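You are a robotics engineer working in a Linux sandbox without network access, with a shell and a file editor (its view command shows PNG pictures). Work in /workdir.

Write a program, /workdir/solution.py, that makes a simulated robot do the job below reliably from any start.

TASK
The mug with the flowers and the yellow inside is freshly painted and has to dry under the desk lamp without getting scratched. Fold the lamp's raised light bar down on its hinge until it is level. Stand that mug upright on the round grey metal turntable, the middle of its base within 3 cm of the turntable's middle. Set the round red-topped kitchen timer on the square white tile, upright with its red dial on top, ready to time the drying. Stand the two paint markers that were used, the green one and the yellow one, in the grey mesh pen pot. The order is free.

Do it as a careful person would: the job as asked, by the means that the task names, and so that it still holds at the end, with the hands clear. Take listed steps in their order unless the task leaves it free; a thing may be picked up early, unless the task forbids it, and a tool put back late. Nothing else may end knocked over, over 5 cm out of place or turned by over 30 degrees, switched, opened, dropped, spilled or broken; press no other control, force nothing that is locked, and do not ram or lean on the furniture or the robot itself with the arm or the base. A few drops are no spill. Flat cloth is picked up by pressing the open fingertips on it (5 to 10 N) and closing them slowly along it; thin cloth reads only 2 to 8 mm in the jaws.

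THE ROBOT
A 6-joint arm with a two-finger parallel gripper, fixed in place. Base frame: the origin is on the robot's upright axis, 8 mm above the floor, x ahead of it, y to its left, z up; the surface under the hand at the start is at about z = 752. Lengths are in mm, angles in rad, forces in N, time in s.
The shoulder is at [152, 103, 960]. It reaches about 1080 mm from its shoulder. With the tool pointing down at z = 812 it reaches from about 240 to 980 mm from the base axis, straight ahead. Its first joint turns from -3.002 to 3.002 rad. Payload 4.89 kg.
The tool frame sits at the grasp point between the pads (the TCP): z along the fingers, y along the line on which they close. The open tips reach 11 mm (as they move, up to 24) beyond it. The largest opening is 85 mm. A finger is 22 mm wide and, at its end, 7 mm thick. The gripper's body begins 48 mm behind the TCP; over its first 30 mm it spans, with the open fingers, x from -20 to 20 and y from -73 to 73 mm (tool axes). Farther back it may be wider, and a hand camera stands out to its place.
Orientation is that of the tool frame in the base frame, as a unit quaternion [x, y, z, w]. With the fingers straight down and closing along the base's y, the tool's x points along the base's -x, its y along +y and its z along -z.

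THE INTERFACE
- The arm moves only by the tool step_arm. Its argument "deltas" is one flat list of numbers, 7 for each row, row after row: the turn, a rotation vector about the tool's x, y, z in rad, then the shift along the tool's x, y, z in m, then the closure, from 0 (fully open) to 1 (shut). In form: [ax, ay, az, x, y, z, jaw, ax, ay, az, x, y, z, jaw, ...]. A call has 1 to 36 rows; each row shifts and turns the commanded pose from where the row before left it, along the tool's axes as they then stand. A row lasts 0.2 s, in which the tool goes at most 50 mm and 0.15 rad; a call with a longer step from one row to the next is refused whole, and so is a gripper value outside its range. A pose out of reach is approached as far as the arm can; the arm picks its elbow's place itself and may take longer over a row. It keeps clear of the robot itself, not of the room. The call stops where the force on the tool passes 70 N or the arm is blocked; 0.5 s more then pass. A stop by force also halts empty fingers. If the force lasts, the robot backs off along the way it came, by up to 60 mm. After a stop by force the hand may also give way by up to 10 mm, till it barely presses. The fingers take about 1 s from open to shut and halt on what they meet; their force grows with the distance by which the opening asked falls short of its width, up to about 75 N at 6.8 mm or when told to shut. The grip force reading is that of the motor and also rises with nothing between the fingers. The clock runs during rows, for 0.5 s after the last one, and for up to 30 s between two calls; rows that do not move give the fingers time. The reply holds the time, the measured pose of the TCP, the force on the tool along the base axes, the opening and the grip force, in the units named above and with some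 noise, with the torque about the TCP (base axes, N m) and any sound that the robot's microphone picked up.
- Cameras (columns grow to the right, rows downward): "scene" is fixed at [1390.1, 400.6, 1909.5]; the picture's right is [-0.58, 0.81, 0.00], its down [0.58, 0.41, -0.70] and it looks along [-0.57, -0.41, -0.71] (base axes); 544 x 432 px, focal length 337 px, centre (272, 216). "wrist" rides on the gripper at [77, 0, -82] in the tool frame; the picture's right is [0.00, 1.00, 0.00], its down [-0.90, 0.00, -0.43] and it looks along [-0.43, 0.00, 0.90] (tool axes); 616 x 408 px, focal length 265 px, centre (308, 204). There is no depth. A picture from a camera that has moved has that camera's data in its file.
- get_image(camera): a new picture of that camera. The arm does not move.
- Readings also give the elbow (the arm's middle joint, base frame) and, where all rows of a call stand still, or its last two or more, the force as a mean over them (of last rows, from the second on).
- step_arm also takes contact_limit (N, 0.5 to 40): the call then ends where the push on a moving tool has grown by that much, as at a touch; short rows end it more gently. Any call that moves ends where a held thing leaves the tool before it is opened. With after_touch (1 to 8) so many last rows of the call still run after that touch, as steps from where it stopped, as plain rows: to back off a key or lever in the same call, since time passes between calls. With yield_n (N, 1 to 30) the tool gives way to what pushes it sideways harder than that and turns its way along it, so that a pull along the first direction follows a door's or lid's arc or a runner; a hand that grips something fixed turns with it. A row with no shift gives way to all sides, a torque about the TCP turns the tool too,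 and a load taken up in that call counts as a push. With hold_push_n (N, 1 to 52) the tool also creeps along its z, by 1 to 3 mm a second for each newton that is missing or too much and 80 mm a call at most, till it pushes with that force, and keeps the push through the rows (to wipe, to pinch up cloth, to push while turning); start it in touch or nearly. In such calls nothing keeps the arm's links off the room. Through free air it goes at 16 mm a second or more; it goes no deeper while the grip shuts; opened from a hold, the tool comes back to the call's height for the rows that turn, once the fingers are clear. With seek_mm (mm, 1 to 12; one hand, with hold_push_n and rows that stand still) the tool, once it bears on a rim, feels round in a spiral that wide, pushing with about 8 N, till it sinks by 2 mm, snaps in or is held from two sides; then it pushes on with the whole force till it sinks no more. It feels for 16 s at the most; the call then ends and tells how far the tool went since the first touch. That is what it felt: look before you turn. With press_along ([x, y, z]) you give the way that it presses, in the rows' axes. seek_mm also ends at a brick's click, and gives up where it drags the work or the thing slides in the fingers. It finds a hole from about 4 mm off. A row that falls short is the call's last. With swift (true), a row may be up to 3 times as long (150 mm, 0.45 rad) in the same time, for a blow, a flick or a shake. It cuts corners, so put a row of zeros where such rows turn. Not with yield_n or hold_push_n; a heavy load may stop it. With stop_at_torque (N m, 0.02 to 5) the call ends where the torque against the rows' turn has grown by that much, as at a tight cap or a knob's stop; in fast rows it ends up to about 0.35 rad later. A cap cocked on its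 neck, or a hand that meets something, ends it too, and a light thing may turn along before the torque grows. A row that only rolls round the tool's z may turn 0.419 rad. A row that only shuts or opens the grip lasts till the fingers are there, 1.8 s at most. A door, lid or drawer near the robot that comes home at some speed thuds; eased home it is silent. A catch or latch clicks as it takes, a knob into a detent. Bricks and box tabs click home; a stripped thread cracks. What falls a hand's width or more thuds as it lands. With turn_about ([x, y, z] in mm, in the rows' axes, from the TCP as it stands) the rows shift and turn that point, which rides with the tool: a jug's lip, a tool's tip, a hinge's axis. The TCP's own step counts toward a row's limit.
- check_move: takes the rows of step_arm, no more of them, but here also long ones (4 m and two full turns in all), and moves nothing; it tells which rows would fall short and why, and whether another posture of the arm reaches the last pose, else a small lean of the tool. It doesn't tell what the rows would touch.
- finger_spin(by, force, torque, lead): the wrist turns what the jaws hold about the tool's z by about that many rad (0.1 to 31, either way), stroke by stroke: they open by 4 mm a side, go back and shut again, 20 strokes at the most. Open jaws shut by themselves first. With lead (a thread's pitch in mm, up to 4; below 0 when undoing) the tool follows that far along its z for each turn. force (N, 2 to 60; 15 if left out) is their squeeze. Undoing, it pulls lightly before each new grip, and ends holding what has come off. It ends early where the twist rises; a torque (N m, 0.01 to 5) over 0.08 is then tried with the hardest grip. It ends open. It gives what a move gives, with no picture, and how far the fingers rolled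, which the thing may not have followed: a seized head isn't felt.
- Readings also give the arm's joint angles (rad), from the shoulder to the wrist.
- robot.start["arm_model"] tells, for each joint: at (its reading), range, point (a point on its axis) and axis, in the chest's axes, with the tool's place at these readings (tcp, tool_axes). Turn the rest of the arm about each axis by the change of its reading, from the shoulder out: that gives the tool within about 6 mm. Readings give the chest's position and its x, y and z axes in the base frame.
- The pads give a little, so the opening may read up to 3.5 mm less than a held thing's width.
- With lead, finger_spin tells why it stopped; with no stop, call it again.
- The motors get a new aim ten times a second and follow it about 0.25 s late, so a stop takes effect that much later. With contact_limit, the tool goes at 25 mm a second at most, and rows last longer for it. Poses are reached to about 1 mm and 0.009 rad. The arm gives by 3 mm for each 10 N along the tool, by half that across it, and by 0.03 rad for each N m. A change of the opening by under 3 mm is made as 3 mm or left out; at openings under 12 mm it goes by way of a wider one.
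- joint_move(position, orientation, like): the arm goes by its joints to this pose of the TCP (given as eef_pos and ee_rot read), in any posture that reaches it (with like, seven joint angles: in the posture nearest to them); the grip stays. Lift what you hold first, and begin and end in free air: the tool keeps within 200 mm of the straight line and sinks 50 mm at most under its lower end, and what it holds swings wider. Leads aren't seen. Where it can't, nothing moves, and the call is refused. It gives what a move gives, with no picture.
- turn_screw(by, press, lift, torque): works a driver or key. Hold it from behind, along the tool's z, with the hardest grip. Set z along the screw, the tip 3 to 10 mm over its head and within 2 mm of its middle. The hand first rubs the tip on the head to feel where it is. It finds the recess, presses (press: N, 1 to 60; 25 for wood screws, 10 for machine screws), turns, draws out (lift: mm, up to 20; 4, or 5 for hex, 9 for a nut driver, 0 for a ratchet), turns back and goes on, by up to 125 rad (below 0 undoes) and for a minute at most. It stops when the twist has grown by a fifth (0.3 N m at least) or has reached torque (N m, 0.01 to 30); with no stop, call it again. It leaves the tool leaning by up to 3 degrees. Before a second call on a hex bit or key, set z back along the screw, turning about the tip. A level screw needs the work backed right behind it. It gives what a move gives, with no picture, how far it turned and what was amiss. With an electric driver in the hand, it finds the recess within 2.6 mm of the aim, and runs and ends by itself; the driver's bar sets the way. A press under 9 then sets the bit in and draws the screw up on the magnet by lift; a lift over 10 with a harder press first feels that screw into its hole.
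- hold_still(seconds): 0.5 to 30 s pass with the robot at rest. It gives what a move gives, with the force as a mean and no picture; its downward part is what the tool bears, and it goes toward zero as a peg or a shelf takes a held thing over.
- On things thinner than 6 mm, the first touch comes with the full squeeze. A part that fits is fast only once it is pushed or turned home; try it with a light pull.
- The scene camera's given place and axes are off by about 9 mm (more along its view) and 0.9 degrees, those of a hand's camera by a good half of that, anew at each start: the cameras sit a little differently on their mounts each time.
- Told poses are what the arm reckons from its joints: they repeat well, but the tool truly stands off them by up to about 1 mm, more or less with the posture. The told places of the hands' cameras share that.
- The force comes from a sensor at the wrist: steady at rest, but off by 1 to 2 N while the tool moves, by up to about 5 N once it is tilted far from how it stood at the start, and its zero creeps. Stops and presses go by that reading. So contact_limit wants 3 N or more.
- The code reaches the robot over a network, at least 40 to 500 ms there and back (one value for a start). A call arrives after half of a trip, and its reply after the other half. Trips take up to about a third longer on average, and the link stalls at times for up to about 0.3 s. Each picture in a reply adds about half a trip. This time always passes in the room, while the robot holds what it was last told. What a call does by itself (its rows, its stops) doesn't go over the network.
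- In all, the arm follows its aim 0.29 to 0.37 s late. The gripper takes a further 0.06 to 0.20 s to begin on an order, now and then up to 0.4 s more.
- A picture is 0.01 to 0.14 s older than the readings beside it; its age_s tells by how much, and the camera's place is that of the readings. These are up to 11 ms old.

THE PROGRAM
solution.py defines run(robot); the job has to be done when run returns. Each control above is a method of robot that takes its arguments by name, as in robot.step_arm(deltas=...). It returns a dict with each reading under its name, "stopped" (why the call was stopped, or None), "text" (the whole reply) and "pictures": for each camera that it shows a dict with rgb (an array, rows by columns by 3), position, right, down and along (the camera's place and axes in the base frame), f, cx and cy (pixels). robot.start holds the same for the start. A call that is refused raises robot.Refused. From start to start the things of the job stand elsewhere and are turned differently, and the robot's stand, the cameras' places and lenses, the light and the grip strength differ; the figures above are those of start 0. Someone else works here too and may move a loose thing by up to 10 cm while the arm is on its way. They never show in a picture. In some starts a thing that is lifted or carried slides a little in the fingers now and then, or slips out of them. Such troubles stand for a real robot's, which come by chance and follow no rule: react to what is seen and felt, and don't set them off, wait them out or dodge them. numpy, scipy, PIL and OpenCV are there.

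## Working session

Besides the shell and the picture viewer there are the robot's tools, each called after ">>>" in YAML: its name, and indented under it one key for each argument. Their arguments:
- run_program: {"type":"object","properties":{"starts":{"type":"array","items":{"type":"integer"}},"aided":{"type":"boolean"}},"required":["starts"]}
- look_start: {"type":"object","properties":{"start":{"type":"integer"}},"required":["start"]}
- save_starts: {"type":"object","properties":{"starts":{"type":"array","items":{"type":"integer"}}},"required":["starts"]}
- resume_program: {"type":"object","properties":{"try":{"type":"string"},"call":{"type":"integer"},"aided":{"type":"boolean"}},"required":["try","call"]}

Start 0 reads:
t: 0.0
eef_pos: [374.4, -101.7, 1454.1]
ee_rot: [0.0, 1.0, 0.0, 0.0]
contact_force: [0.0, 0.0, 0.0]
torque: [0.0, 0.0, 0.0]
grip_width: 85.2
grasp_force: 0.1
joint angles: [-0.73, -0.08, 0.0, 0.728, 0.648, 1.571, -0.73]
elbow: [39.1, 28.1, 1384.1]
chest position: [0.1, -0.0, 960.0]
chest axes: [[1.0, 0.0, 0.0], [0.0, 1.0, 0.0], [0.0, 0.0, 1.0]]
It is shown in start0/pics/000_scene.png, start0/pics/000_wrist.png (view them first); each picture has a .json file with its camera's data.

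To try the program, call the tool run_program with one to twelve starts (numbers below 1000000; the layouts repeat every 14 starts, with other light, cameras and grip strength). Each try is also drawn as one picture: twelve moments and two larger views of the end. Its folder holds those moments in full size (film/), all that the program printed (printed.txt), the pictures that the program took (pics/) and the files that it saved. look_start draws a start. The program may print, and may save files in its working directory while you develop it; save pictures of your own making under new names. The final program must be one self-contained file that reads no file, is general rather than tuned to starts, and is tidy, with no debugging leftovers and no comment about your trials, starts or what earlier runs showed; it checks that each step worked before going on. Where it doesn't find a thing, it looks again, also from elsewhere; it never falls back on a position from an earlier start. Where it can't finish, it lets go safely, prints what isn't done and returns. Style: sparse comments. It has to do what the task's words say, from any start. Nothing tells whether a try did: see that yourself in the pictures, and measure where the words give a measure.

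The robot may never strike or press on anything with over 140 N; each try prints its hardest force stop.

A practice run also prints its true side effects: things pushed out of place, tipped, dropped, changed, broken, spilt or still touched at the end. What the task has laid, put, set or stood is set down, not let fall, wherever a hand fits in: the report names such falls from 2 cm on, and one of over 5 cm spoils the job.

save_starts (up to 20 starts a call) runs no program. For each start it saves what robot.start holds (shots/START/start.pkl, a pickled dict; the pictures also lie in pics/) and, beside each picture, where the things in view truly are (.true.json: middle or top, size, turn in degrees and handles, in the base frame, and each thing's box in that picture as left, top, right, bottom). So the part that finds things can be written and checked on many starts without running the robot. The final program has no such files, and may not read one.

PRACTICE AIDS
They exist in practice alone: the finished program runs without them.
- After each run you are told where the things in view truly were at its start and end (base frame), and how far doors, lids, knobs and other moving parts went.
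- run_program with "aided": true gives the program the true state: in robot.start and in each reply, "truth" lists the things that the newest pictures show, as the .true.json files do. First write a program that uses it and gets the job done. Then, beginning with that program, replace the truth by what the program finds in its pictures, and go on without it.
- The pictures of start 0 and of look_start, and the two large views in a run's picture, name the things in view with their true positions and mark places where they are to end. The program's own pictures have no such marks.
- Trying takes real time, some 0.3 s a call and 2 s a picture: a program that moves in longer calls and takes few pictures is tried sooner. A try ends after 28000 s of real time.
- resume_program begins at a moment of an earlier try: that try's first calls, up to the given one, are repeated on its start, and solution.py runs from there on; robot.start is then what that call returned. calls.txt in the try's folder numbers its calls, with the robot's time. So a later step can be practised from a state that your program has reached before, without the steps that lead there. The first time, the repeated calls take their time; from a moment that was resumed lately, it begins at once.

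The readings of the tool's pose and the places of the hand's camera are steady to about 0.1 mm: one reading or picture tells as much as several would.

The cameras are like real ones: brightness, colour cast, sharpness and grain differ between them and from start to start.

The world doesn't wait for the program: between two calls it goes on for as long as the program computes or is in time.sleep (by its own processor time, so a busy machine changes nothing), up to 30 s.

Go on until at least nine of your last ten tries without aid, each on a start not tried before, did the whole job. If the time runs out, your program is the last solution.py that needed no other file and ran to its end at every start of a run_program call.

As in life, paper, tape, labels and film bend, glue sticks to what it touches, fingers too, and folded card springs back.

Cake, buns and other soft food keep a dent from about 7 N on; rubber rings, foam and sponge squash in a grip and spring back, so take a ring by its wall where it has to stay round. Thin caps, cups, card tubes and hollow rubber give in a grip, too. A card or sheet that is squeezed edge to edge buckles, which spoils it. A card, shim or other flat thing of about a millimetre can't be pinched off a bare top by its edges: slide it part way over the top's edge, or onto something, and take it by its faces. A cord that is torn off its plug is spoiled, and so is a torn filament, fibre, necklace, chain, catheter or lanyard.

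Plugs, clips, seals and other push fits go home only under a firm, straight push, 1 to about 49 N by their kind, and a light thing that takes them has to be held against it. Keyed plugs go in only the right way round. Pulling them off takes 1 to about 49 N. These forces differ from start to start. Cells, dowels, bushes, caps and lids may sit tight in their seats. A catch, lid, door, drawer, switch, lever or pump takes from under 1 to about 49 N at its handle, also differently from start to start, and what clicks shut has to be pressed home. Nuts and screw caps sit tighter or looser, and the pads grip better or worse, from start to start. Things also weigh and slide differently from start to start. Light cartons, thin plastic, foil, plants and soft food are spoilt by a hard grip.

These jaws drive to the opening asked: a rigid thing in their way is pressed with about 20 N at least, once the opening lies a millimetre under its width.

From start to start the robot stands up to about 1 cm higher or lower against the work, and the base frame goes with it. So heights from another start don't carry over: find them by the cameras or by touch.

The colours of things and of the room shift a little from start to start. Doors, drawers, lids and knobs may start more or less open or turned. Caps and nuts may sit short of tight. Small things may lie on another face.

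```bash
cd /workdir; ls -laR . | head -50; cat start0/pics/*.json; nproc; python3 -c "import numpy, scipy, cv2, PIL; print(numpy.__version__, scipy.__version__, cv2.__version__, PIL.__version__)"; python3 --version
```

```text
.:
total 16
drwxr-xr-x  4 agent agent 4096 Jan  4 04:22 .
drwxr-xr-x 22 root  root  4096 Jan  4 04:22 ..
drwxr-xr-x  2 agent agent 4096 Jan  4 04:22 pics
drwxr-xr-x  3 agent agent 4096 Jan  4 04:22 start0

./pics:
total 8
drwxr-xr-x 2 agent agent 4096 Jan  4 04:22 .
drwxr-xr-x 4 agent agent 4096 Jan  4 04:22 ..

./start0:
total 12
drwxr-xr-x 3 agent agent 4096 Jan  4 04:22 .
drwxr-xr-x 4 agent agent 4096 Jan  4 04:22 ..
drwxr-xr-x 2 agent agent 4096 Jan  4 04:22 pics

./start0/pics:
total 704
drwxr-xr-x 2 agent agent   4096 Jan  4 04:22 .
drwxr-xr-x 3 agent agent   4096 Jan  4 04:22 ..
-rw-r--r-- 1 agent agent    196 Jan  1  1970 000_scene.json
-rw-r--r-- 1 agent agent 326674 Jan  1  1970 000_scene.png
-rw-r--r-- 1 agent agent    192 Jan  1  1970 000_wrist.json
-rw-r--r-- 1 agent agent 374030 Jan  1  1970 000_wrist.png
{"position": [1390.1, 400.6, 1909.5], "right": [-0.5801, 0.8146, 0.0], "down": [0.5814, 0.414, -0.7004], "along": [-0.5705, -0.4063, -0.7137], "f": 336.9, "cx": 272.0, "cy": 216.0, "age_s": 0.118}{"position": [298.7, -102.1, 1536.0], "right": [-0.0004, 1.0, 0.0011], "down": [0.9029, -0.0, 0.4299], "along": [0.4299, 0.0011, -0.9029], "f": 264.9, "cx": 308.0, "cy": 204.0, "age_s": 0.041}2
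2.3.5 1.16.1 4.12.0 12.3.0
Python 3.13.15
```

View /workdir/start0/pics/000_scene.png

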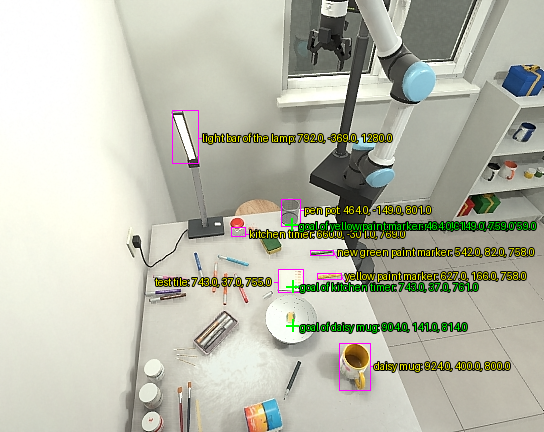

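View /workdir/start0/pics/000_wrist.png

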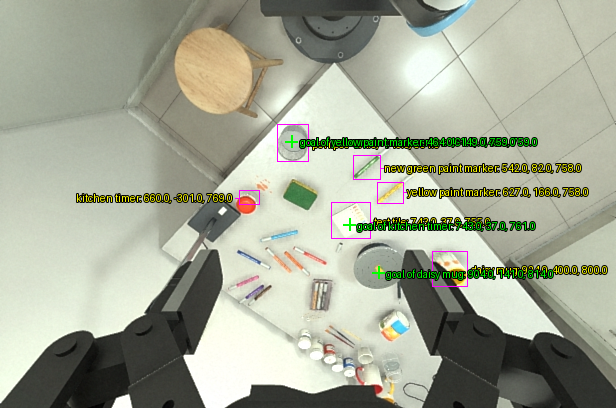

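>>> save_starts:
  starts: [0,1,2,3,4,5,6,7,8,9,10,11,12,13,14,15,16,17,18,19]

```text
shots/0: start.pkl, pics/000_scene.true.json, pics/000_wrist.true.json
shots/1: start.pkl, pics/000_scene.true.json, pics/000_wrist.true.json
shots/2: start.pkl, pics/000_scene.true.json, pics/000_wrist.true.json
shots/3: start.pkl, pics/000_scene.true.json, pics/000_wrist.true.json
shots/4: start.pkl, pics/000_scene.true.json, pics/000_wrist.true.json
shots/5: start.pkl, pics/000_scene.true.json, pics/000_wrist.true.json
shots/6: start.pkl, pics/000_scene.true.json, pics/000_wrist.true.json
shots/7: start.pkl, pics/000_scene.true.json, pics/000_wrist.true.json
shots/8: start.pkl, pics/000_scene.true.json, pics/000_wrist.true.json
shots/9: start.pkl, pics/000_scene.true.json, pics/000_wrist.true.json
shots/10: start.pkl, pics/000_scene.true.json, pics/000_wrist.true.json
shots/11: start.pkl, pics/000_scene.true.json, pics/000_wrist.true.json
shots/12: start.pkl, pics/000_scene.true.json, pics/000_wrist.true.json
shots/13: start.pkl, pics/000_scene.true.json, pics/000_wrist.true.json
shots/14: start.pkl, pics/000_scene.true.json, pics/000_wrist.true.json
shots/15: start.pkl, pics/000_scene.true.json, pics/000_wrist.true.json
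shots/16: start.pkl, pics/000_scene.true.json, pics/000_wrist.true.json
shots/17: start.pkl, pics/000_scene.true.json, pics/000_wrist.true.json
shots/18: start.pkl, pics/000_scene.true.json, pics/000_wrist.true.json
shots/19: start.pkl, pics/000_scene.true.json, pics/000_wrist.true.json
```

>>> look_start:
  start: 1

```text
t: 0.0
eef_pos: [370.6, -116.1, 1471.9]
ee_rot: [0.0, 1.0, 0.0, 0.0]
contact_force: [0.0, 0.0, 0.0]
torque: [0.0, 0.0, 0.0]
grip_width: 85.3
grasp_force: 0.1
joint angles: [-0.773, -0.023, 0.0, 0.597, 0.574, 1.571, -0.773]
elbow: [58.0, 11.9, 1385.0]
chest position: [0.1, -0.1, 960.0]
chest axes: [[1.0, 0.0, 0.0], [0.0, 1.0, 0.0], [0.0, 0.0, 1.0]]
pictures: runs/002_start1/pics/000_scene.png, runs/002_start1/pics/000_wrist.png
```

```bash
cd /workdir; ls -R shots/0 runs; cat shots/0/pics/000_scene.true.json; echo; cat shots/0/pics/000_wrist.true.json; python3 -c "
import pickle
d=pickle.load(open('shots/0/start.pkl','rb'))
for k,v in d.items():
    if k=='pictures':
        for c,p in v.items(): print(c,{a:(b.shape if a=='rgb' else b) for a,b in p.items()})
    else: print(k,v)
"
```

```text
runs:
002_start1

runs/002_start1:
pics

runs/002_start1/pics:
000_scene.json
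000_scene.png
000_wrist.json
000_wrist.png

shots/0:
pics
start.pkl

shots/0/pics:
000_scene.json
000_scene.png
000_scene.true.json
000_wrist.json
000_wrist.png
000_wrist.true.json
{"time_s": 0.0, "things": [{"name": "light bar of the lamp", "centre": [792.0, -369.0, 1280.0], "handles": [[819.0, -343.0, 1345.0]], "moves": "turns", "axis": [0.7, -0.71, 0.0], "pivot": [733.0, -427.0, 1137.0], "now": 60.0, "shut_open": [0.0, 60.0], "box": [172, 110, 198, 163]}, {"name": "daisy mug", "centre": [924.0, 400.0, 800.0], "size": [124.0, 82.0, 96.0], "yaw": -135.0, "tilt": 0, "foot_top_z": [752.0, 848.0], "box": [339, 343, 370, 390]}, {"name": "middle of the banding wheel", "top": [904.0, 141.0, 814.0], "size": [120.0, 120.0], "yaw": -135.0}, {"name": "kitchen timer", "centre": [660.0, -301.0, 769.0], "size": [62.0, 62.0, 34.0], "yaw": -103.0, "tilt": 0, "foot_top_z": [752.0, 786.0], "box": [231, 227, 245, 236]}, {"name": "test tile", "centre": [743.0, 37.0, 755.0], "size": [100.0, 100.0, 6.0], "yaw": 32.0, "tilt": 0, "foot_top_z": [752.0, 758.0], "box": [278, 269, 303, 292]}, {"name": "new green paint marker", "centre": [542.0, 82.0, 758.0], "size": [13.0, 12.0, 124.0], "yaw": -135.0, "tilt": 90, "foot_top_z": [752.0, 764.0], "box": [310, 250, 333, 255]}, {"name": "pen pot", "centre": [464.0, -149.0, 801.0], "size": [80.0, 80.0, 98.0], "yaw": 88.0, "tilt": 0, "foot_top_z": [752.0, 850.0], "box": [281, 199, 300, 226]}, {"name": "yellow paint marker", "centre": [627.0, 166.0, 758.0], "size": [13.0, 12.0, 124.0], "yaw": -135.0, "tilt": 90, "foot_top_z": [752.0, 764.0], "box": [317, 273, 341, 279]}]}
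{"time_s": 0.0, "things": [{"name": "light bar of the lamp", "centre": [792.0, -369.0, 1280.0], "handles": [[819.0, -343.0, 1345.0]], "moves": "turns", "axis": [0.7, -0.71, 0.0], "pivot": [733.0, -427.0, 1137.0], "now": 60.0, "shut_open": [0.0, 60.0]}, {"name": "daisy mug", "centre": [924.0, 400.0, 800.0], "size": [124.0, 82.0, 96.0], "yaw": -135.0, "tilt": 0, "foot_top_z": [752.0, 848.0], "box": [432, 251, 467, 286]}, {"name": "middle of the banding wheel", "top": [904.0, 141.0, 814.0], "size": [120.0, 120.0], "yaw": -135.0}, {"name": "kitchen timer", "centre": [660.0, -301.0, 769.0], "size": [62.0, 62.0, 34.0], "yaw": -103.0, "tilt": 0, "foot_top_z": [752.0, 786.0], "box": [239, 190, 259, 204]}, {"name": "test tile", "centre": [743.0, 37.0, 755.0], "size": [100.0, 100.0, 6.0], "yaw": 32.0, "tilt": 0, "foot_top_z": [752.0, 758.0], "box": [331, 202, 370, 238]}, {"name": "new green paint marker", "centre": [542.0, 82.0, 758.0], "size": [13.0, 12.0, 124.0], "yaw": -135.0, "tilt": 90, "foot_top_z": [752.0, 764.0], "box": [353, 155, 380, 179]}, {"name": "pen pot", "centre": [464.0, -149.0, 801.0], "size": [80.0, 80.0, 98.0], "yaw": 88.0, "tilt": 0, "foot_top_z": [752.0, 850.0], "box": [277, 124, 308, 161]}, {"name": "yellow paint marker", "centre": [627.0, 166.0, 758.0], "size": [13.0, 12.0, 124.0], "yaw": -135.0, "tilt": 90, "foot_top_z": [752.0, 764.0], "box": [377, 182, 403, 203]}]}stopped None
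text t: 0.0
eef_pos: [374.4, -101.7, 1454.1]
ee_rot: [0.0, 1.0, 0.0, 0.0]
contact_force: [0.0, 0.0, 0.0]
torque: [0.0, 0.0, 0.0]
grip_width: 85.2
grasp_force: 0.1
joint angles: [-0.73, -0.08, 0.0, 0.728, 0.648, 1.571, -0.73]
elbow: [39.1, 28.1, 1384.1]
chest position: [0.1, -0.0, 960.0]
chest axes: [[1.0, 0.0, 0.0], [0.0, 1.0, 0.0], [0.0, 0.0, 1.0]]
t 0.0
eef_pos [374.4, -101.7, 1454.1]
ee_rot [0.0, 1.0, 0.0, 0.0]
contact_force [0.0, 0.0, 0.0]
torque [0.0, 0.0, 0.0]
grip_width 85.2
grasp_force 0.1
joint angles [-0.73, -0.08, 0.0, 0.728, 0.648, 1.571, -0.73]
elbow [39.1, 28.1, 1384.1]
chest position [0.1, -0.0, 960.0]
chest axes [[1.0, 0.0, 0.0], [0.0, 1.0, 0.0], [0.0, 0.0, 1.0]]
scene {'position': array([1390.1,  400.6, 1909.5]), 'right': array([-0.5801,  0.8146,  0.    ]), 'down': array([ 0.5814,  0.414 , -0.7004]), 'along': array([-0.5705, -0.4063, -0.7137]), 'f': 336.9, 'cx': 272.0, 'cy': 216.0, 'age_s': 0.118, 'rgb': (432, 544, 3)}
wrist {'position': array([ 298.7, -102.1, 1536. ]), 'right': array([-4.0e-04,  1.0e+00,  1.1e-03]), 'down': array([ 0.9029, -0.    ,  0.4299]), 'along': array([ 0.4299,  0.0011, -0.9029]), 'f': 264.9, 'cx': 308.0, 'cy': 204.0, 'age_s': 0.041, 'rgb': (408, 616, 3)}
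arm_model {'at': [-0.73007, -0.08081, 0.0, 0.72815, 0.64717, 1.57097, -0.73025], 'range': [[-2.96706, 2.96706], [-1.65806, 1.95477], [0.0, 0.0], [0.03491, 2.86234], [-1.15192, 4.76475], [-2.96706, 2.96706], [-3.05433, 3.05433]], 'point': [[60.0, 0.0, 0.0], [152.0, 102.8, 0.0], [152.0, 102.8, 0.0], [39.1, 28.1, 423.6], [215.3, -129.6, 736.3], [300.0, -34.9, 736.3], [374.5, -101.6, 636.3]], 'axis': [[0.0, 0.0, 1.0], [0.6669, 0.7452, 0.0], [0.0, 0.0, 0.0], [0.6669, 0.7452, 0.0], [-0.6669, -0.7452, 0.0], [-0.7452, 0.6669, 0.0002], [-0.0003, 0.0, -1.0]], 'slides': [False, False, False, False, False, False, False], 'tcp': [374.4, -101.6, 494.2], 'tool_axes': [[-1.0, -0.0003, 0.0003], [-0.0003, 1.0, 0.0], [-0.0003, 0.0, -1.0]]}
```

View /workdir/runs/002_start1/pics/000_scene.png

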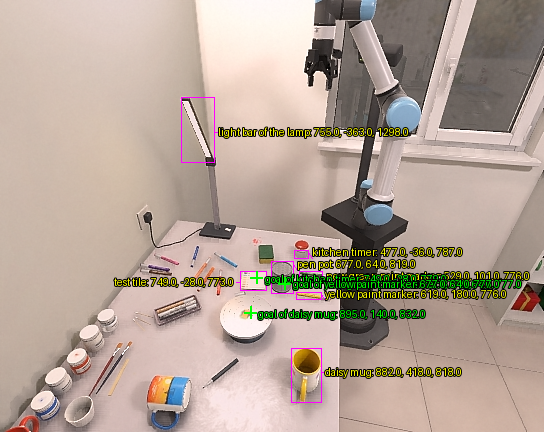

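```bash
cd /workdir; mkdir -p tmp; cat > tools.py <<'E'
import pickle, json, numpy as np, cv2
def load(s):
    return pickle.load(open(f'/workdir/shots/{s}/start.pkl','rb'))
def truth(s):
    T={}
    for c in ('scene','wrist'):
        for t in json.load(open(f'/workdir/shots/{s}/pics/000_{c}.true.json'))['things']:
            T.setdefault(t['name'],t)
    return T
def save(n,rgb): cv2.imwrite(n,np.ascontiguousarray(rgb[...,::-1]))
def montage(ims,cols):
    h=max(i.shape[0] for i in ims); w=max(i.shape[1] for i in ims)
    rows=(len(ims)+cols-1)//cols
    M=np.zeros((rows*h,cols*w,3),np.uint8)
    for k,i in enumerate(ims):
        if i.ndim==2: i=np.dstack([i]*3)
        M[k//cols*h:k//cols*h+i.shape[0],k%cols*w:k%cols*w+i.shape[1]]=i
    return M
E
python3 -c "
from tools import *
for s in range(20):
    d=load(s);T=truth(s)
    print(s,d['eef_pos'],d['pictures']['scene']['position'],d['pictures']['scene']['f'],d['pictures']['wrist']['f'])
    for n,t in T.items():
        print('    ',n,t.get('centre',t.get('top')),t.get('size'),t.get('yaw'),t.get('tilt'),t.get('foot_top_z'), *( [t['pivot'],t['axis'],t['now'],t['handles']] if 'pivot' in t else []))
save('tmp/a.png',montage([load(s)['pictures']['wrist']['rgb'] for s in range(6)],3))
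save('tmp/b.png',montage([load(s)['pictures']['scene']['rgb'] for s in range(6)],3))
"
```

```text
0 [374.4, -101.7, 1454.1] [1390.1  400.6 1909.5] 336.9 264.9
     light bar of the lamp [792.0, -369.0, 1280.0] None None None None [733.0, -427.0, 1137.0] [0.7, -0.71, 0.0] 60.0 [[819.0, -343.0, 1345.0]]
     daisy mug [924.0, 400.0, 800.0] [124.0, 82.0, 96.0] -135.0 0 [752.0, 848.0]
     middle of the banding wheel [904.0, 141.0, 814.0] [120.0, 120.0] -135.0 None None
     kitchen timer [660.0, -301.0, 769.0] [62.0, 62.0, 34.0] -103.0 0 [752.0, 786.0]
     test tile [743.0, 37.0, 755.0] [100.0, 100.0, 6.0] 32.0 0 [752.0, 758.0]
     new green paint marker [542.0, 82.0, 758.0] [13.0, 12.0, 124.0] -135.0 90 [752.0, 764.0]
     pen pot [464.0, -149.0, 801.0] [80.0, 80.0, 98.0] 88.0 0 [752.0, 850.0]
     yellow paint marker [627.0, 166.0, 758.0] [13.0, 12.0, 124.0] -135.0 90 [752.0, 764.0]
1 [370.6, -116.1, 1471.9] [1275.2  753.6 1692. ] 313.5 264.9
     light bar of the lamp [755.0, -363.0, 1298.0] None None None None [693.0, -417.0, 1155.0] [0.66, -0.75, 0.0] 60.0 [[783.0, -338.0, 1362.0]]
     daisy mug [882.0, 418.0, 818.0] [124.0, 82.0, 96.0] -139.0 0 [770.0, 866.0]
     middle of the banding wheel [895.0, 140.0, 832.0] [120.0, 120.0] -139.0 None None
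     kitchen timer [477.0, -36.0, 787.0] [62.0, 62.0, 34.0] 16.0 0 [770.0, 804.0]
     test tile [749.0, -28.0, 773.0] [100.0, 100.0, 6.0] -131.0 0 [770.0, 776.0]
     new green paint marker [529.0, 101.0, 776.0] [13.0, 12.0, 124.0] -139.0 90 [770.0, 782.0]
     pen pot [677.0, 64.0, 819.0] [80.0, 80.0, 98.0] -58.0 0 [770.0, 868.0]
     yellow paint marker [619.0, 180.0, 776.0] [13.0, 12.0, 124.0] -139.0 90 [770.0, 782.0]
2 [344.1, -180.3, 1465.6] [ 962.8  910.7 2227.3] 397.9 264.9
     light bar of the lamp [788.0, -408.0, 1292.0] None None None None [726.0, -462.0, 1149.0] [0.66, -0.75, 0.0] 60.0 [[816.0, -384.0, 1357.0]]
     daisy mug [980.0, 393.0, 812.0] [124.0, 82.0, 96.0] -139.0 0 [764.0, 860.0]
     middle of the banding wheel [930.0, 94.0, 826.0] [120.0, 120.0] -139.0 None None
     kitchen timer [560.0, -308.0, 781.0] [62.0, 62.0, 34.0] 59.0 0 [764.0, 798.0]
     test tile [759.0, -81.0, 767.0] [100.0, 100.0, 6.0] -108.0 0 [764.0, 770.0]
     new green paint marker [565.0, 57.0, 770.0] [13.0, 12.0, 124.0] -139.0 90 [764.0, 776.0]
     pen pot [477.0, 34.0, 813.0] [80.0, 80.0, 98.0] -137.0 0 [764.0, 862.0]
     yellow paint marker [655.0, 136.0, 770.0] [13.0, 12.0, 124.0] -139.0 90 [764.0, 776.0]
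3 [350.1, -167.0, 1485.4] [ 725.2  715.4 1927.2] 303.7 264.9
     light bar of the lamp [807.0, -273.0, 1288.0] None None None None [755.0, -336.0, 1144.0] [0.77, -0.64, 0.0] 60.0 [[832.0, -244.0, 1352.0]]
     daisy mug [686.0, 436.0, 807.0] [124.0, 82.0, 96.0] -130.0 0 [759.0, 855.0]
     middle of the banding wheel [870.0, 246.0, 821.0] [120.0, 120.0] -130.0 None None
     kitchen timer [490.0, 55.0, 776.0] [62.0, 62.0, 34.0] 13.0 0 [759.0, 794.0]
     test tile [717.0, 91.0, 762.0] [100.0, 100.0, 6.0] -137.0 0 [759.0, 765.0]
     new green paint marker [515.0, 152.0, 765.0] [13.0, 12.0, 124.0] -130.0 90 [759.0, 772.0]
     pen pot [404.0, -29.0, 808.0] [80.0, 80.0, 98.0] -140.0 0 [759.0, 857.0]
     yellow paint marker [592.0, 244.0, 765.0] [13.0, 12.0, 124.0] -130.0 90 [759.0, 772.0]
4 [356.1, -153.8, 1465.2] [ 877.2  875.7 1704.4] 309.0 264.9
     light bar of the lamp [748.0, -327.0, 1291.0] None None None None [689.0, -384.0, 1148.0] [0.7, -0.71, 0.0] 60.0 [[775.0, -300.0, 1355.0]]
     daisy mug [754.0, 409.0, 811.0] [124.0, 82.0, 96.0] -135.0 0 [763.0, 859.0]
     middle of the banding wheel [860.0, 183.0, 825.0] [120.0, 120.0] -135.0 None None
     kitchen timer [540.0, -238.0, 780.0] [62.0, 62.0, 34.0] 33.0 0 [763.0, 797.0]
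     test tile [658.0, 65.0, 766.0] [100.0, 100.0, 6.0] 5.0 0 [763.0, 769.0]
     new green paint marker [497.0, 124.0, 769.0] [13.0, 12.0, 124.0] -135.0 90 [763.0, 775.0]
     pen pot [451.0, 19.0, 812.0] [80.0, 80.0, 98.0] 29.0 0 [763.0, 861.0]
     yellow paint marker [583.0, 208.0, 769.0] [13.0, 12.0, 124.0] -135.0 90 [763.0, 775.0]
5 [384.0, 55.2, 1455.4] [ 704.7 -510.4 2011.3] 497.6 264.9
     light bar of the lamp [756.0, -291.0, 1281.0] None None None None [700.0, -351.0, 1138.0] [0.73, -0.68, 0.0] 60.0 [[781.0, -263.0, 1346.0]]
     daisy mug [874.0, 504.0, 801.0] [124.0, 82.0, 96.0] -133.0 0 [753.0, 849.0]
     middle of the banding wheel [844.0, 224.0, 815.0] [120.0, 120.0] -133.0 None None
     kitchen timer [582.0, -281.0, 770.0] [62.0, 62.0, 34.0] -47.0 0 [753.0, 787.0]
     test tile [698.0, 144.0, 756.0] [100.0, 100.0, 6.0] 153.0 0 [753.0, 759.0]
     new green paint marker [484.0, 148.0, 759.0] [13.0, 12.0, 124.0] -133.0 90 [753.0, 765.0]
     pen pot [341.0, 101.0, 802.0] [80.0, 80.0, 98.0] -147.0 0 [753.0, 851.0]
     yellow paint marker [566.0, 236.0, 759.0] [13.0, 12.0, 124.0] -133.0 90 [753.0, 765.0]
6 [372.6, -106.7, 1456.4] [ 515.8  802.4 1856.3] 315.9 264.9
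     light bar of the lamp [828.0, -278.0, 1282.0] None None None None [775.0, -340.0, 1138.0] [0.76, -0.65, 0.0] 60.0 [[853.0, -249.0, 1346.0]]
     daisy mug [786.0, 433.0, 801.0] [124.0, 82.0, 96.0] -130.0 0 [753.0, 849.0]
     middle of the banding wheel [893.0, 241.0, 815.0] [120.0, 120.0] -130.0 None None
     kitchen timer [599.0, -227.0, 771.0] [62.0, 62.0, 34.0] -99.0 0 [753.0, 788.0]
     test tile [719.0, 86.0, 756.0] [100.0, 100.0, 6.0] 41.0 0 [753.0, 759.0]
     new green paint marker [537.0, 148.0, 760.0] [13.0, 12.0, 124.0] -130.0 90 [753.0, 766.0]
     pen pot [390.0, 56.0, 802.0] [80.0, 80.0, 98.0] -4.0 0 [753.0, 851.0]
     yellow paint marker [615.0, 240.0, 760.0] [13.0, 12.0, 124.0] -130.0 90 [753.0, 766.0]
7 [295.7, 250.6, 1454.6] [ 662.1 1206.1 1976.6] 453.0 264.9
     light bar of the lamp [771.0, -354.0, 1280.0] None None None None [716.0, -415.0, 1137.0] [0.73, -0.68, 0.0] 60.0 [[797.0, -327.0, 1345.0]]
     daisy mug [790.0, 360.0, 800.0] [124.0, 82.0, 96.0] -133.0 0 [752.0, 848.0]
     middle of the banding wheel [860.0, 161.0, 814.0] [120.0, 120.0] -133.0 None None
     kitchen timer [493.0, -187.0, 769.0] [62.0, 62.0, 34.0] -100.0 0 [752.0, 786.0]
     test tile [656.0, 43.0, 755.0] [100.0, 100.0, 6.0] -145.0 0 [752.0, 758.0]
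     new green paint marker [501.0, 85.0, 758.0] [13.0, 12.0, 124.0] -133.0 90 [752.0, 764.0]
     pen pot [387.0, -69.0, 801.0] [80.0, 80.0, 98.0] 106.0 0 [752.0, 850.0]
     yellow paint marker [582.0, 173.0, 758.0] [13.0, 12.0, 124.0] -133.0 90 [752.0, 764.0]
8 [374.1, -103.0, 1467.3] [ 905.2  769.3 1714.1] 306.5 264.9
     light bar of the lamp [763.0, -426.0, 1294.0] None None None None [698.0, -477.0, 1150.0] [0.62, -0.78, 0.0] 60.0 [[792.0, -403.0, 1358.0]]
     daisy mug [794.0, 303.0, 813.0] [124.0, 82.0, 96.0] -142.0 0 [765.0, 861.0]
     middle of the banding wheel [929.0, 69.0, 827.0] [120.0, 120.0] -142.0 None None
     kitchen timer [498.0, -244.0, 783.0] [62.0, 62.0, 34.0] -105.0 0 [765.0, 800.0]
     test tile [745.0, -16.0, 768.0] [100.0, 100.0, 6.0] -104.0 0 [765.0, 771.0]
     new green paint marker [562.0, 49.0, 772.0] [13.0, 12.0, 124.0] -142.0 90 [765.0, 778.0]
     pen pot [380.0, -106.0, 814.0] [80.0, 80.0, 98.0] 99.0 0 [765.0, 863.0]
     yellow paint marker [656.0, 124.0, 772.0] [13.0, 12.0, 124.0] -142.0 90 [765.0, 778.0]
9 [372.1, -109.1, 1471.5] [ 829.9  761.1 1976.6] 293.0 264.9
     light bar of the lamp [767.0, -324.0, 1297.0] None None None None [710.0, -384.0, 1154.0] [0.72, -0.69, 0.0] 60.0 [[793.0, -297.0, 1362.0]]
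     daisy mug [853.0, 495.0, 817.0] [124.0, 82.0, 96.0] -134.0 0 [769.0, 865.0]
     middle of the banding wheel [864.0, 189.0, 831.0] [120.0, 120.0] -134.0 None None
     kitchen timer [685.0, -193.0, 786.0] [62.0, 62.0, 34.0] 140.0 0 [769.0, 803.0]
     test tile [703.0, 64.0, 772.0] [100.0, 100.0, 6.0] -39.0 0 [769.0, 775.0]
     new green paint marker [503.0, 119.0, 775.0] [13.0, 12.0, 124.0] -134.0 90 [769.0, 781.0]
     pen pot [403.0, 3.0, 818.0] [80.0, 80.0, 98.0] -83.0 0 [769.0, 867.0]
     yellow paint marker [586.0, 206.0, 775.0] [13.0, 12.0, 124.0] -134.0 90 [769.0, 781.0]
10 [330.7, 202.8, 1463.0] [ 950.4  960.6 1758.2] 299.4 264.9
     light bar of the lamp [777.0, -299.0, 1289.0] None None None None [720.0, -359.0, 1145.0] [0.72, -0.69, 0.0] 60.0 [[803.0, -272.0, 1353.0]]
     daisy mug [841.0, 534.0, 809.0] [124.0, 82.0, 96.0] -134.0 0 [761.0, 857.0]
     middle of the banding wheel [873.0, 214.0, 823.0] [120.0, 120.0] -134.0 None None
     kitchen timer [448.0, -129.0, 778.0] [62.0, 62.0, 34.0] 22.0 0 [761.0, 795.0]
     test tile [743.0, 34.0, 764.0] [100.0, 100.0, 6.0] -126.0 0 [761.0, 767.0]
     new green paint marker [513.0, 144.0, 767.0] [13.0, 12.0, 124.0] -134.0 90 [761.0, 773.0]
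     pen pot [387.0, 13.0, 810.0] [80.0, 80.0, 98.0] -85.0 0 [761.0, 859.0]
     yellow paint marker [595.0, 230.0, 767.0] [13.0, 12.0, 124.0] -134.0 90 [761.0, 773.0]
11 [309.9, 233.9, 1474.7] [ 916.3  964.4 1791.1] 320.0 264.9
     light bar of the lamp [802.0, -272.0, 1279.0] None None None None [749.0, -335.0, 1136.0] [0.76, -0.65, 0.0] 60.0 [[827.0, -244.0, 1343.0]]
     daisy mug [925.0, 446.0, 799.0] [124.0, 82.0, 96.0] -131.0 0 [751.0, 847.0]
     middle of the banding wheel [871.0, 245.0, 813.0] [120.0, 120.0] -131.0 None None
     kitchen timer [499.0, -126.0, 768.0] [62.0, 62.0, 34.0] 6.0 0 [751.0, 785.0]
     test tile [717.0, 126.0, 754.0] [100.0, 100.0, 6.0] -54.0 0 [751.0, 757.0]
     new green paint marker [515.0, 156.0, 757.0] [13.0, 12.0, 124.0] -131.0 90 [751.0, 763.0]
     pen pot [485.0, 41.0, 800.0] [80.0, 80.0, 98.0] 25.0 0 [751.0, 849.0]
     yellow paint marker [593.0, 247.0, 757.0] [13.0, 12.0, 124.0] -131.0 90 [751.0, 763.0]
12 [374.0, -103.6, 1463.6] [ 105.4  683.1 1689.2] 369.0 264.9
     light bar of the lamp [762.0, -351.0, 1290.0] None None None None [702.0, -407.0, 1146.0] [0.68, -0.74, 0.0] 60.0 [[790.0, -325.0, 1354.0]]
     daisy mug [846.0, 415.0, 809.0] [124.0, 82.0, 96.0] -137.0 0 [761.0, 857.0]
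     middle of the banding wheel [892.0, 155.0, 823.0] [120.0, 120.0] -137.0 None None
     kitchen timer [643.0, -280.0, 779.0] [62.0, 62.0, 34.0] -55.0 0 [761.0, 796.0]
     test tile [721.0, -6.0, 764.0] [100.0, 100.0, 6.0] 33.0 0 [761.0, 767.0]
     new green paint marker [528.0, 108.0, 768.0] [13.0, 12.0, 124.0] -137.0 90 [761.0, 774.0]
     pen pot [525.0, -44.0, 810.0] [80.0, 80.0, 98.0] -95.0 0 [761.0, 859.0]
     yellow paint marker [616.0, 189.0, 768.0] [13.0, 12.0, 124.0] -137.0 90 [761.0, 774.0]
13 [356.1, 154.5, 1459.7] [ 217.3 -368.1 1999.5] 455.2 264.9
     light bar of the lamp [751.0, -443.0, 1286.0] None None None None [688.0, -496.0, 1142.0] [0.64, -0.76, 0.0] 60.0 [[779.0, -418.0, 1350.0]]
     daisy mug [927.0, 295.0, 805.0] [124.0, 82.0, 96.0] -140.0 0 [757.0, 853.0]
     middle of the banding wheel [902.0, 57.0, 819.0] [120.0, 120.0] -140.0 None None
     kitchen timer [584.0, -322.0, 774.0] [62.0, 62.0, 34.0] -149.0 0 [757.0, 792.0]
     test tile [688.0, -60.0, 760.0] [100.0, 100.0, 6.0] 63.0 0 [757.0, 763.0]
     new green paint marker [536.0, 26.0, 763.0] [13.0, 12.0, 124.0] -140.0 90 [757.0, 770.0]
     pen pot [444.0, -211.0, 806.0] [80.0, 80.0, 98.0] -53.0 0 [757.0, 855.0]
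     yellow paint marker [627.0, 103.0, 763.0] [13.0, 12.0, 124.0] -140.0 90 [757.0, 770.0]
14 [336.6, 193.2, 1454.4] [1524.2  352.1 1802.7] 364.8 264.9
     light bar of the lamp [792.0, -369.0, 1280.0] None None None None [733.0, -427.0, 1137.0] [0.7, -0.71, 0.0] 60.0 [[819.0, -343.0, 1345.0]]
     daisy mug [924.0, 400.0, 800.0] [124.0, 82.0, 96.0] -136.0 0 [752.0, 848.0]
     middle of the banding wheel [904.0, 141.0, 814.0] [120.0, 120.0] -136.0 None None
     kitchen timer [660.0, -301.0, 769.0] [62.0, 62.0, 34.0] -103.0 0 [752.0, 786.0]
     test tile [743.0, 37.0, 755.0] [100.0, 100.0, 6.0] 32.0 0 [752.0, 758.0]
     new green paint marker [542.0, 82.0, 758.0] [13.0, 12.0, 124.0] -136.0 90 [752.0, 764.0]
     pen pot [464.0, -149.0, 801.0] [80.0, 80.0, 98.0] 88.0 0 [752.0, 850.0]
     yellow paint marker [627.0, 166.0, 758.0] [13.0, 12.0, 124.0] -136.0 90 [752.0, 764.0]
15 [374.5, -101.3, 1472.2] [ 148.9  608.3 1809.3] 365.8 264.9
     light bar of the lamp [755.0, -363.0, 1298.0] None None None None [693.0, -418.0, 1155.0] [0.66, -0.75, 0.0] 60.0 [[783.0, -338.0, 1362.0]]
     daisy mug [882.0, 418.0, 818.0] [124.0, 82.0, 96.0] -139.0 0 [770.0, 866.0]
     middle of the banding wheel [895.0, 140.0, 832.0] [120.0, 120.0] -139.0 None None
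     kitchen timer [477.0, -36.0, 787.0] [62.0, 62.0, 34.0] 16.0 0 [770.0, 804.0]
     test tile [749.0, -28.0, 773.0] [100.0, 100.0, 6.0] -131.0 0 [770.0, 776.0]
     new green paint marker [529.0, 101.0, 776.0] [13.0, 12.0, 124.0] -139.0 90 [770.0, 782.0]
     pen pot [677.0, 64.0, 819.0] [80.0, 80.0, 98.0] -58.0 0 [770.0, 868.0]
     yellow paint marker [619.0, 180.0, 776.0] [13.0, 12.0, 124.0] -139.0 90 [770.0, 782.0]
16 [245.5, -301.6, 1466.3] [1089.8  592.3 2005.1] 301.1 264.9
     light bar of the lamp [788.0, -408.0, 1292.0] None None None None [726.0, -462.0, 1149.0] [0.66, -0.75, 0.0] 60.0 [[816.0, -384.0, 1357.0]]
     daisy mug [980.0, 393.0, 812.0] [124.0, 82.0, 96.0] -139.0 0 [764.0, 860.0]
     middle of the banding wheel [930.0, 94.0, 826.0] [120.0, 120.0] -139.0 None None
     kitchen timer [560.0, -308.0, 781.0] [62.0, 62.0, 34.0] 59.0 0 [764.0, 798.0]
     test tile [759.0, -81.0, 767.0] [100.0, 100.0, 6.0] -108.0 0 [764.0, 770.0]
     new green paint marker [565.0, 57.0, 770.0] [13.0, 12.0, 124.0] -139.0 90 [764.0, 776.0]
     pen pot [477.0, 34.0, 813.0] [80.0, 80.0, 98.0] -137.0 0 [764.0, 862.0]
     yellow paint marker [655.0, 136.0, 770.0] [13.0, 12.0, 124.0] -139.0 90 [764.0, 776.0]
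17 [261.9, 286.2, 1484.1] [1140.5  592.  1944.5] 374.5 264.9
     light bar of the lamp [807.0, -273.0, 1288.0] None None None None [755.0, -336.0, 1144.0] [0.77, -0.64, 0.0] 60.0 [[832.0, -244.0, 1352.0]]
     daisy mug [686.0, 436.0, 807.0] [124.0, 82.0, 96.0] -130.0 0 [759.0, 855.0]
     middle of the banding wheel [870.0, 246.0, 821.0] [120.0, 120.0] -130.0 None None
     kitchen timer [490.0, 55.0, 776.0] [62.0, 62.0, 34.0] 13.0 0 [759.0, 794.0]
     test tile [717.0, 91.0, 762.0] [100.0, 100.0, 6.0] -137.0 0 [759.0, 765.0]
     new green paint marker [515.0, 152.0, 765.0] [13.0, 12.0, 124.0] -130.0 90 [759.0, 772.0]
     pen pot [404.0, -29.0, 808.0] [80.0, 80.0, 98.0] -140.0 0 [759.0, 857.0]
     yellow paint marker [592.0, 244.0, 765.0] [13.0, 12.0, 124.0] -130.0 90 [759.0, 772.0]
18 [381.9, -67.6, 1465.1] [1208.   527.1 1890.3] 336.1 264.9
     light bar of the lamp [748.0, -327.0, 1291.0] None None None None [689.0, -384.0, 1148.0] [0.7, -0.71, 0.0] 60.0 [[775.0, -300.0, 1355.0]]
     daisy mug [754.0, 409.0, 811.0] [124.0, 82.0, 96.0] -135.0 0 [763.0, 859.0]
     middle of the banding wheel [860.0, 183.0, 825.0] [120.0, 120.0] -135.0 None None
     kitchen timer [540.0, -238.0, 780.0] [62.0, 62.0, 34.0] 33.0 0 [763.0, 797.0]
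     test tile [658.0, 65.0, 766.0] [100.0, 100.0, 6.0] 5.0 0 [763.0, 769.0]
     new green paint marker [497.0, 124.0, 769.0] [13.0, 12.0, 124.0] -135.0 90 [763.0, 775.0]
     pen pot [451.0, 19.0, 812.0] [80.0, 80.0, 98.0] 29.0 0 [763.0, 861.0]
     yellow paint marker [583.0, 208.0, 769.0] [13.0, 12.0, 124.0] -135.0 90 [763.0, 775.0]
19 [326.6, 209.3, 1483.9] [  14.2  879.9 2156.4] 498.6 264.9
     light bar of the lamp [756.0, -291.0, 1281.0] None None None None [700.0, -351.0, 1138.0] [0.73, -0.68, 0.0] 60.0 [[781.0, -263.0, 1346.0]]
     daisy mug [874.0, 504.0, 801.0] [124.0, 82.0, 96.0] -133.0 0 [753.0, 849.0]
     middle of the banding wheel [844.0, 224.0, 815.0] [120.0, 120.0] -133.0 None None
     kitchen timer [582.0, -281.0, 770.0] [62.0, 62.0, 34.0] -47.0 0 [753.0, 787.0]
     test tile [698.0, 144.0, 756.0] [100.0, 100.0, 6.0] 153.0 0 [753.0, 759.0]
     new green paint marker [484.0, 148.0, 759.0] [13.0, 12.0, 124.0] -133.0 90 [753.0, 765.0]
     pen pot [341.0, 101.0, 802.0] [80.0, 80.0, 98.0] -147.0 0 [753.0, 851.0]
     yellow paint marker [566.0, 236.0, 759.0] [13.0, 12.0, 124.0] -133.0 90 [753.0, 765.0]
```

View /workdir/tmp/a.png

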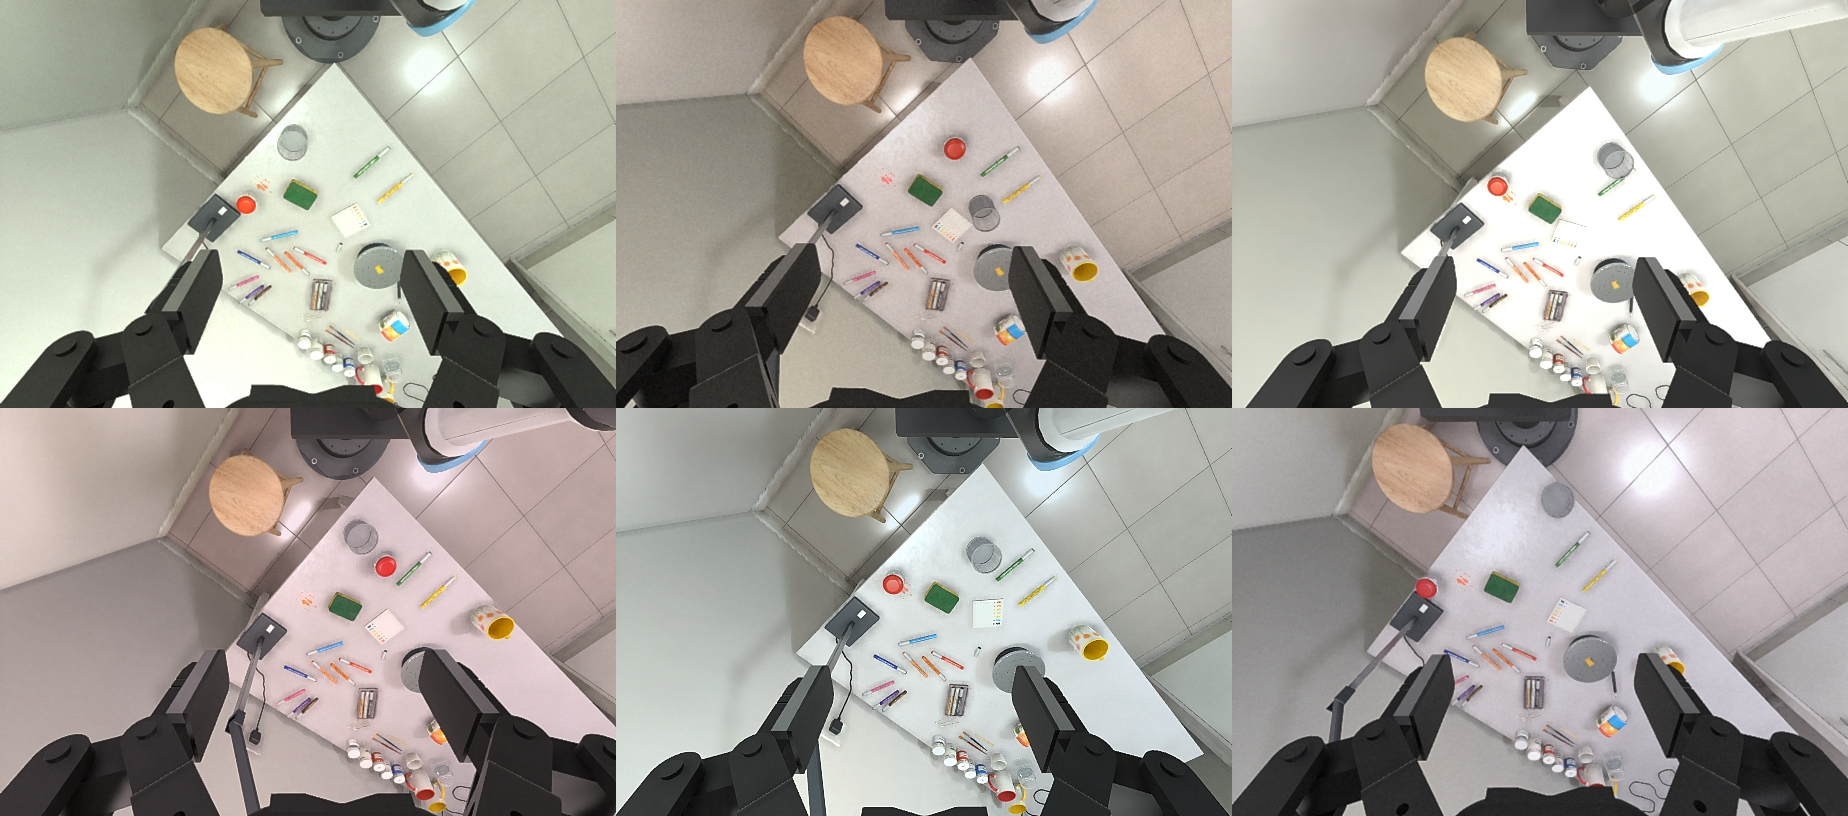

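View /workdir/tmp/b.png

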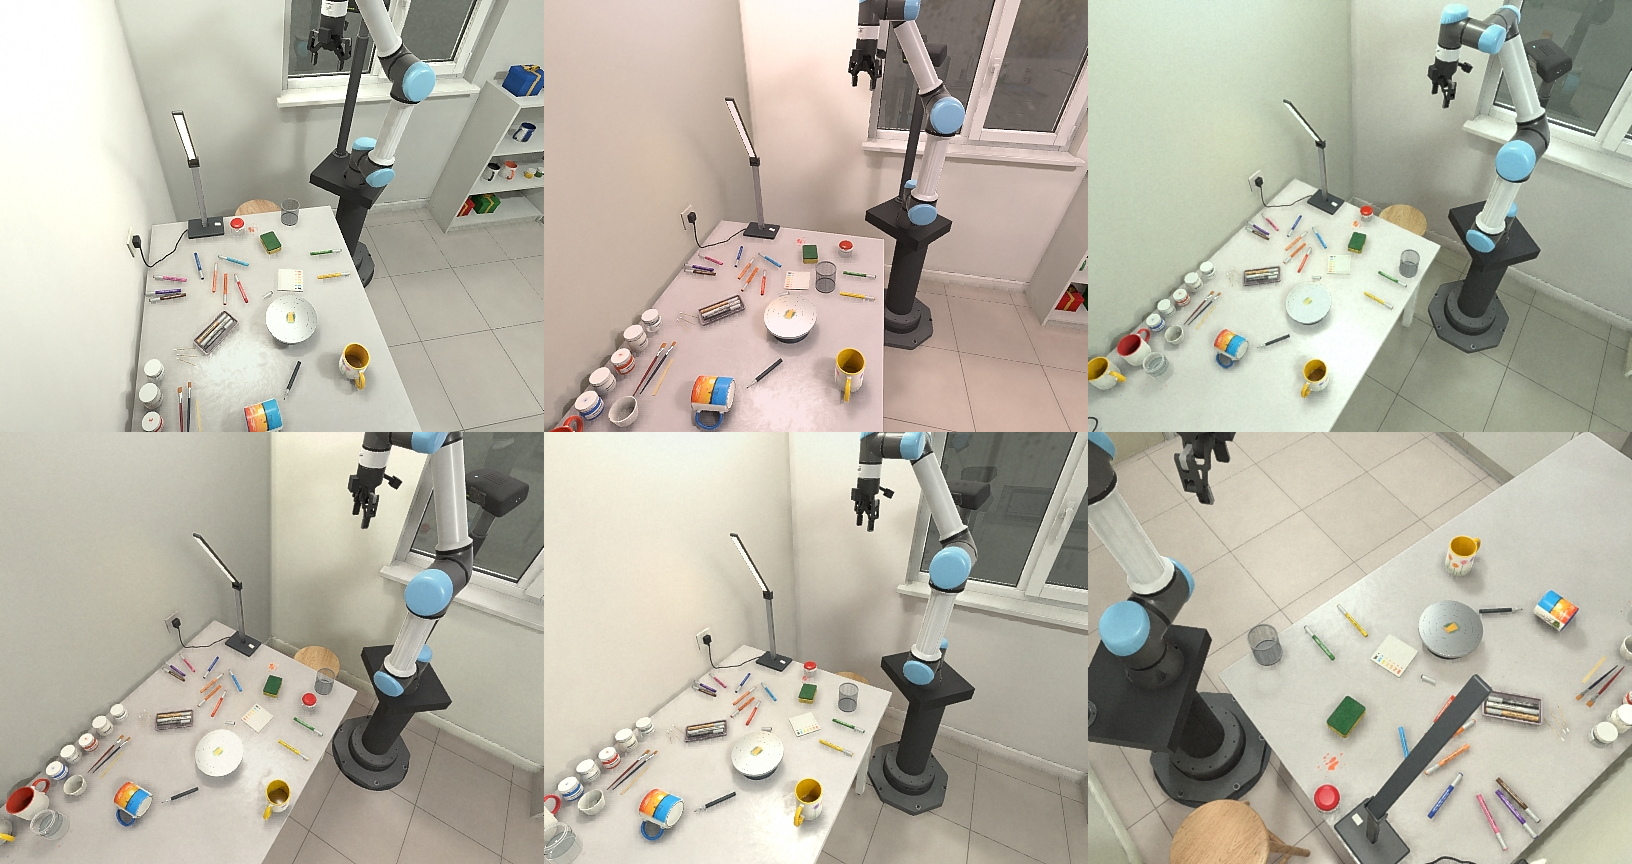

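```bash
cd /workdir; cat > solution.py <<'E'
import numpy as np, pickle, time
from scipy.spatial.transform import Rotation as Rot

def pose(r): return np.array(r['eef_pos'],float), Rot.from_quat(r['ee_rot']).as_matrix()
def frame(z, xhint):
    z=np.array(z,float); z/=np.linalg.norm(z); x=np.array(xhint,float); x=x-z*(x@z); x/=np.linalg.norm(x)
    return np.c_[x,np.cross(z,x),z]
def run(robot):
    st={'r':robot.start}
    log=[]
    def move(p1,R1,jaw=0):
        p,R=pose(st['r']); p1=np.array(p1,float)
        rv=Rot.from_matrix(R.T@R1).as_rotvec()
        n=int(max(np.linalg.norm(p1-p)/40,np.linalg.norm(rv)/0.12))+1
        rows=[]
        for i in range(n):
            Ri=R@Rot.from_rotvec(rv*i/n).as_matrix()
            rows+=list(rv/n)+list(Ri.T@(p1-p)/n/1000)+[jaw]
        rows+=[0]*6+[jaw]
        rows=[float(v) for v in rows]
        c=robot.check_move(deltas=rows); print('CHECK',c['text'], [k for k in c])
        t=time.time()
        r=robot.step_arm(deltas=rows); st['r']=r
        q,Q=pose(r)
        print('MOVE',p1.round(),'err',(q-p1).round(1),Rot.from_matrix(Q.T@R1).as_rotvec().round(4),r['stopped'],list(r['pictures']),time.time()-t)
        print(r['text'])
    def look(n):
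        t=time.time()
        r=robot.get_image(camera='wrist')
        print('LOOK',n,[k for k in r],r['text'],time.time()-t)
        log.append((n,r))
    T={t['name']:t for t in robot.start['truth']} if isinstance(robot.start['truth'],list) else robot.start['truth']
    print(T)
    c=lambda n: np.array(T[n].get('centre',T[n].get('top')),float)
    def view(target,dist,tilt,az,name):
        h=np.array([np.cos(az),np.sin(az),0])
        along=h*np.sin(tilt)+np.array([0,0,-np.cos(tilt)])
        tt=tilt-0.444
        R=frame(h*np.sin(tt)+np.array([0,0,-np.cos(tt)]),-h*np.cos(tt)+np.array([0,0,-np.sin(tt)]))
        move(target-along*dist-R@np.array([77,0,-82.]),R); look(name)
    view(np.array([650,0,752.]),550,0.3,0,'over')
    view(c('pen pot'),250,0.4,0,'pot')
    view(c('kitchen timer'),220,0.6,-0.3,'timer')
    view(c('new green paint marker'),200,0.44,0,'green')
    view(c('test tile'),220,0.44,0,'tile')
    view(c('middle of the banding wheel'),260,0.7,0.1,'wheel')
    view(c('daisy mug'),260,0.9,0.4,'mug')
    view(c('daisy mug'),260,1.0,1.1,'mug2')
    view(np.array([650,0,752.]),550,0.3,0,'over')
    view(c('light bar of the lamp')+[0,0,-60],420,1.45,-0.7,'lamp')
    r=robot.get_image(camera='scene')
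    pickle.dump(log,open('log.pkl','wb'))
E
```

```text
(no output)
```

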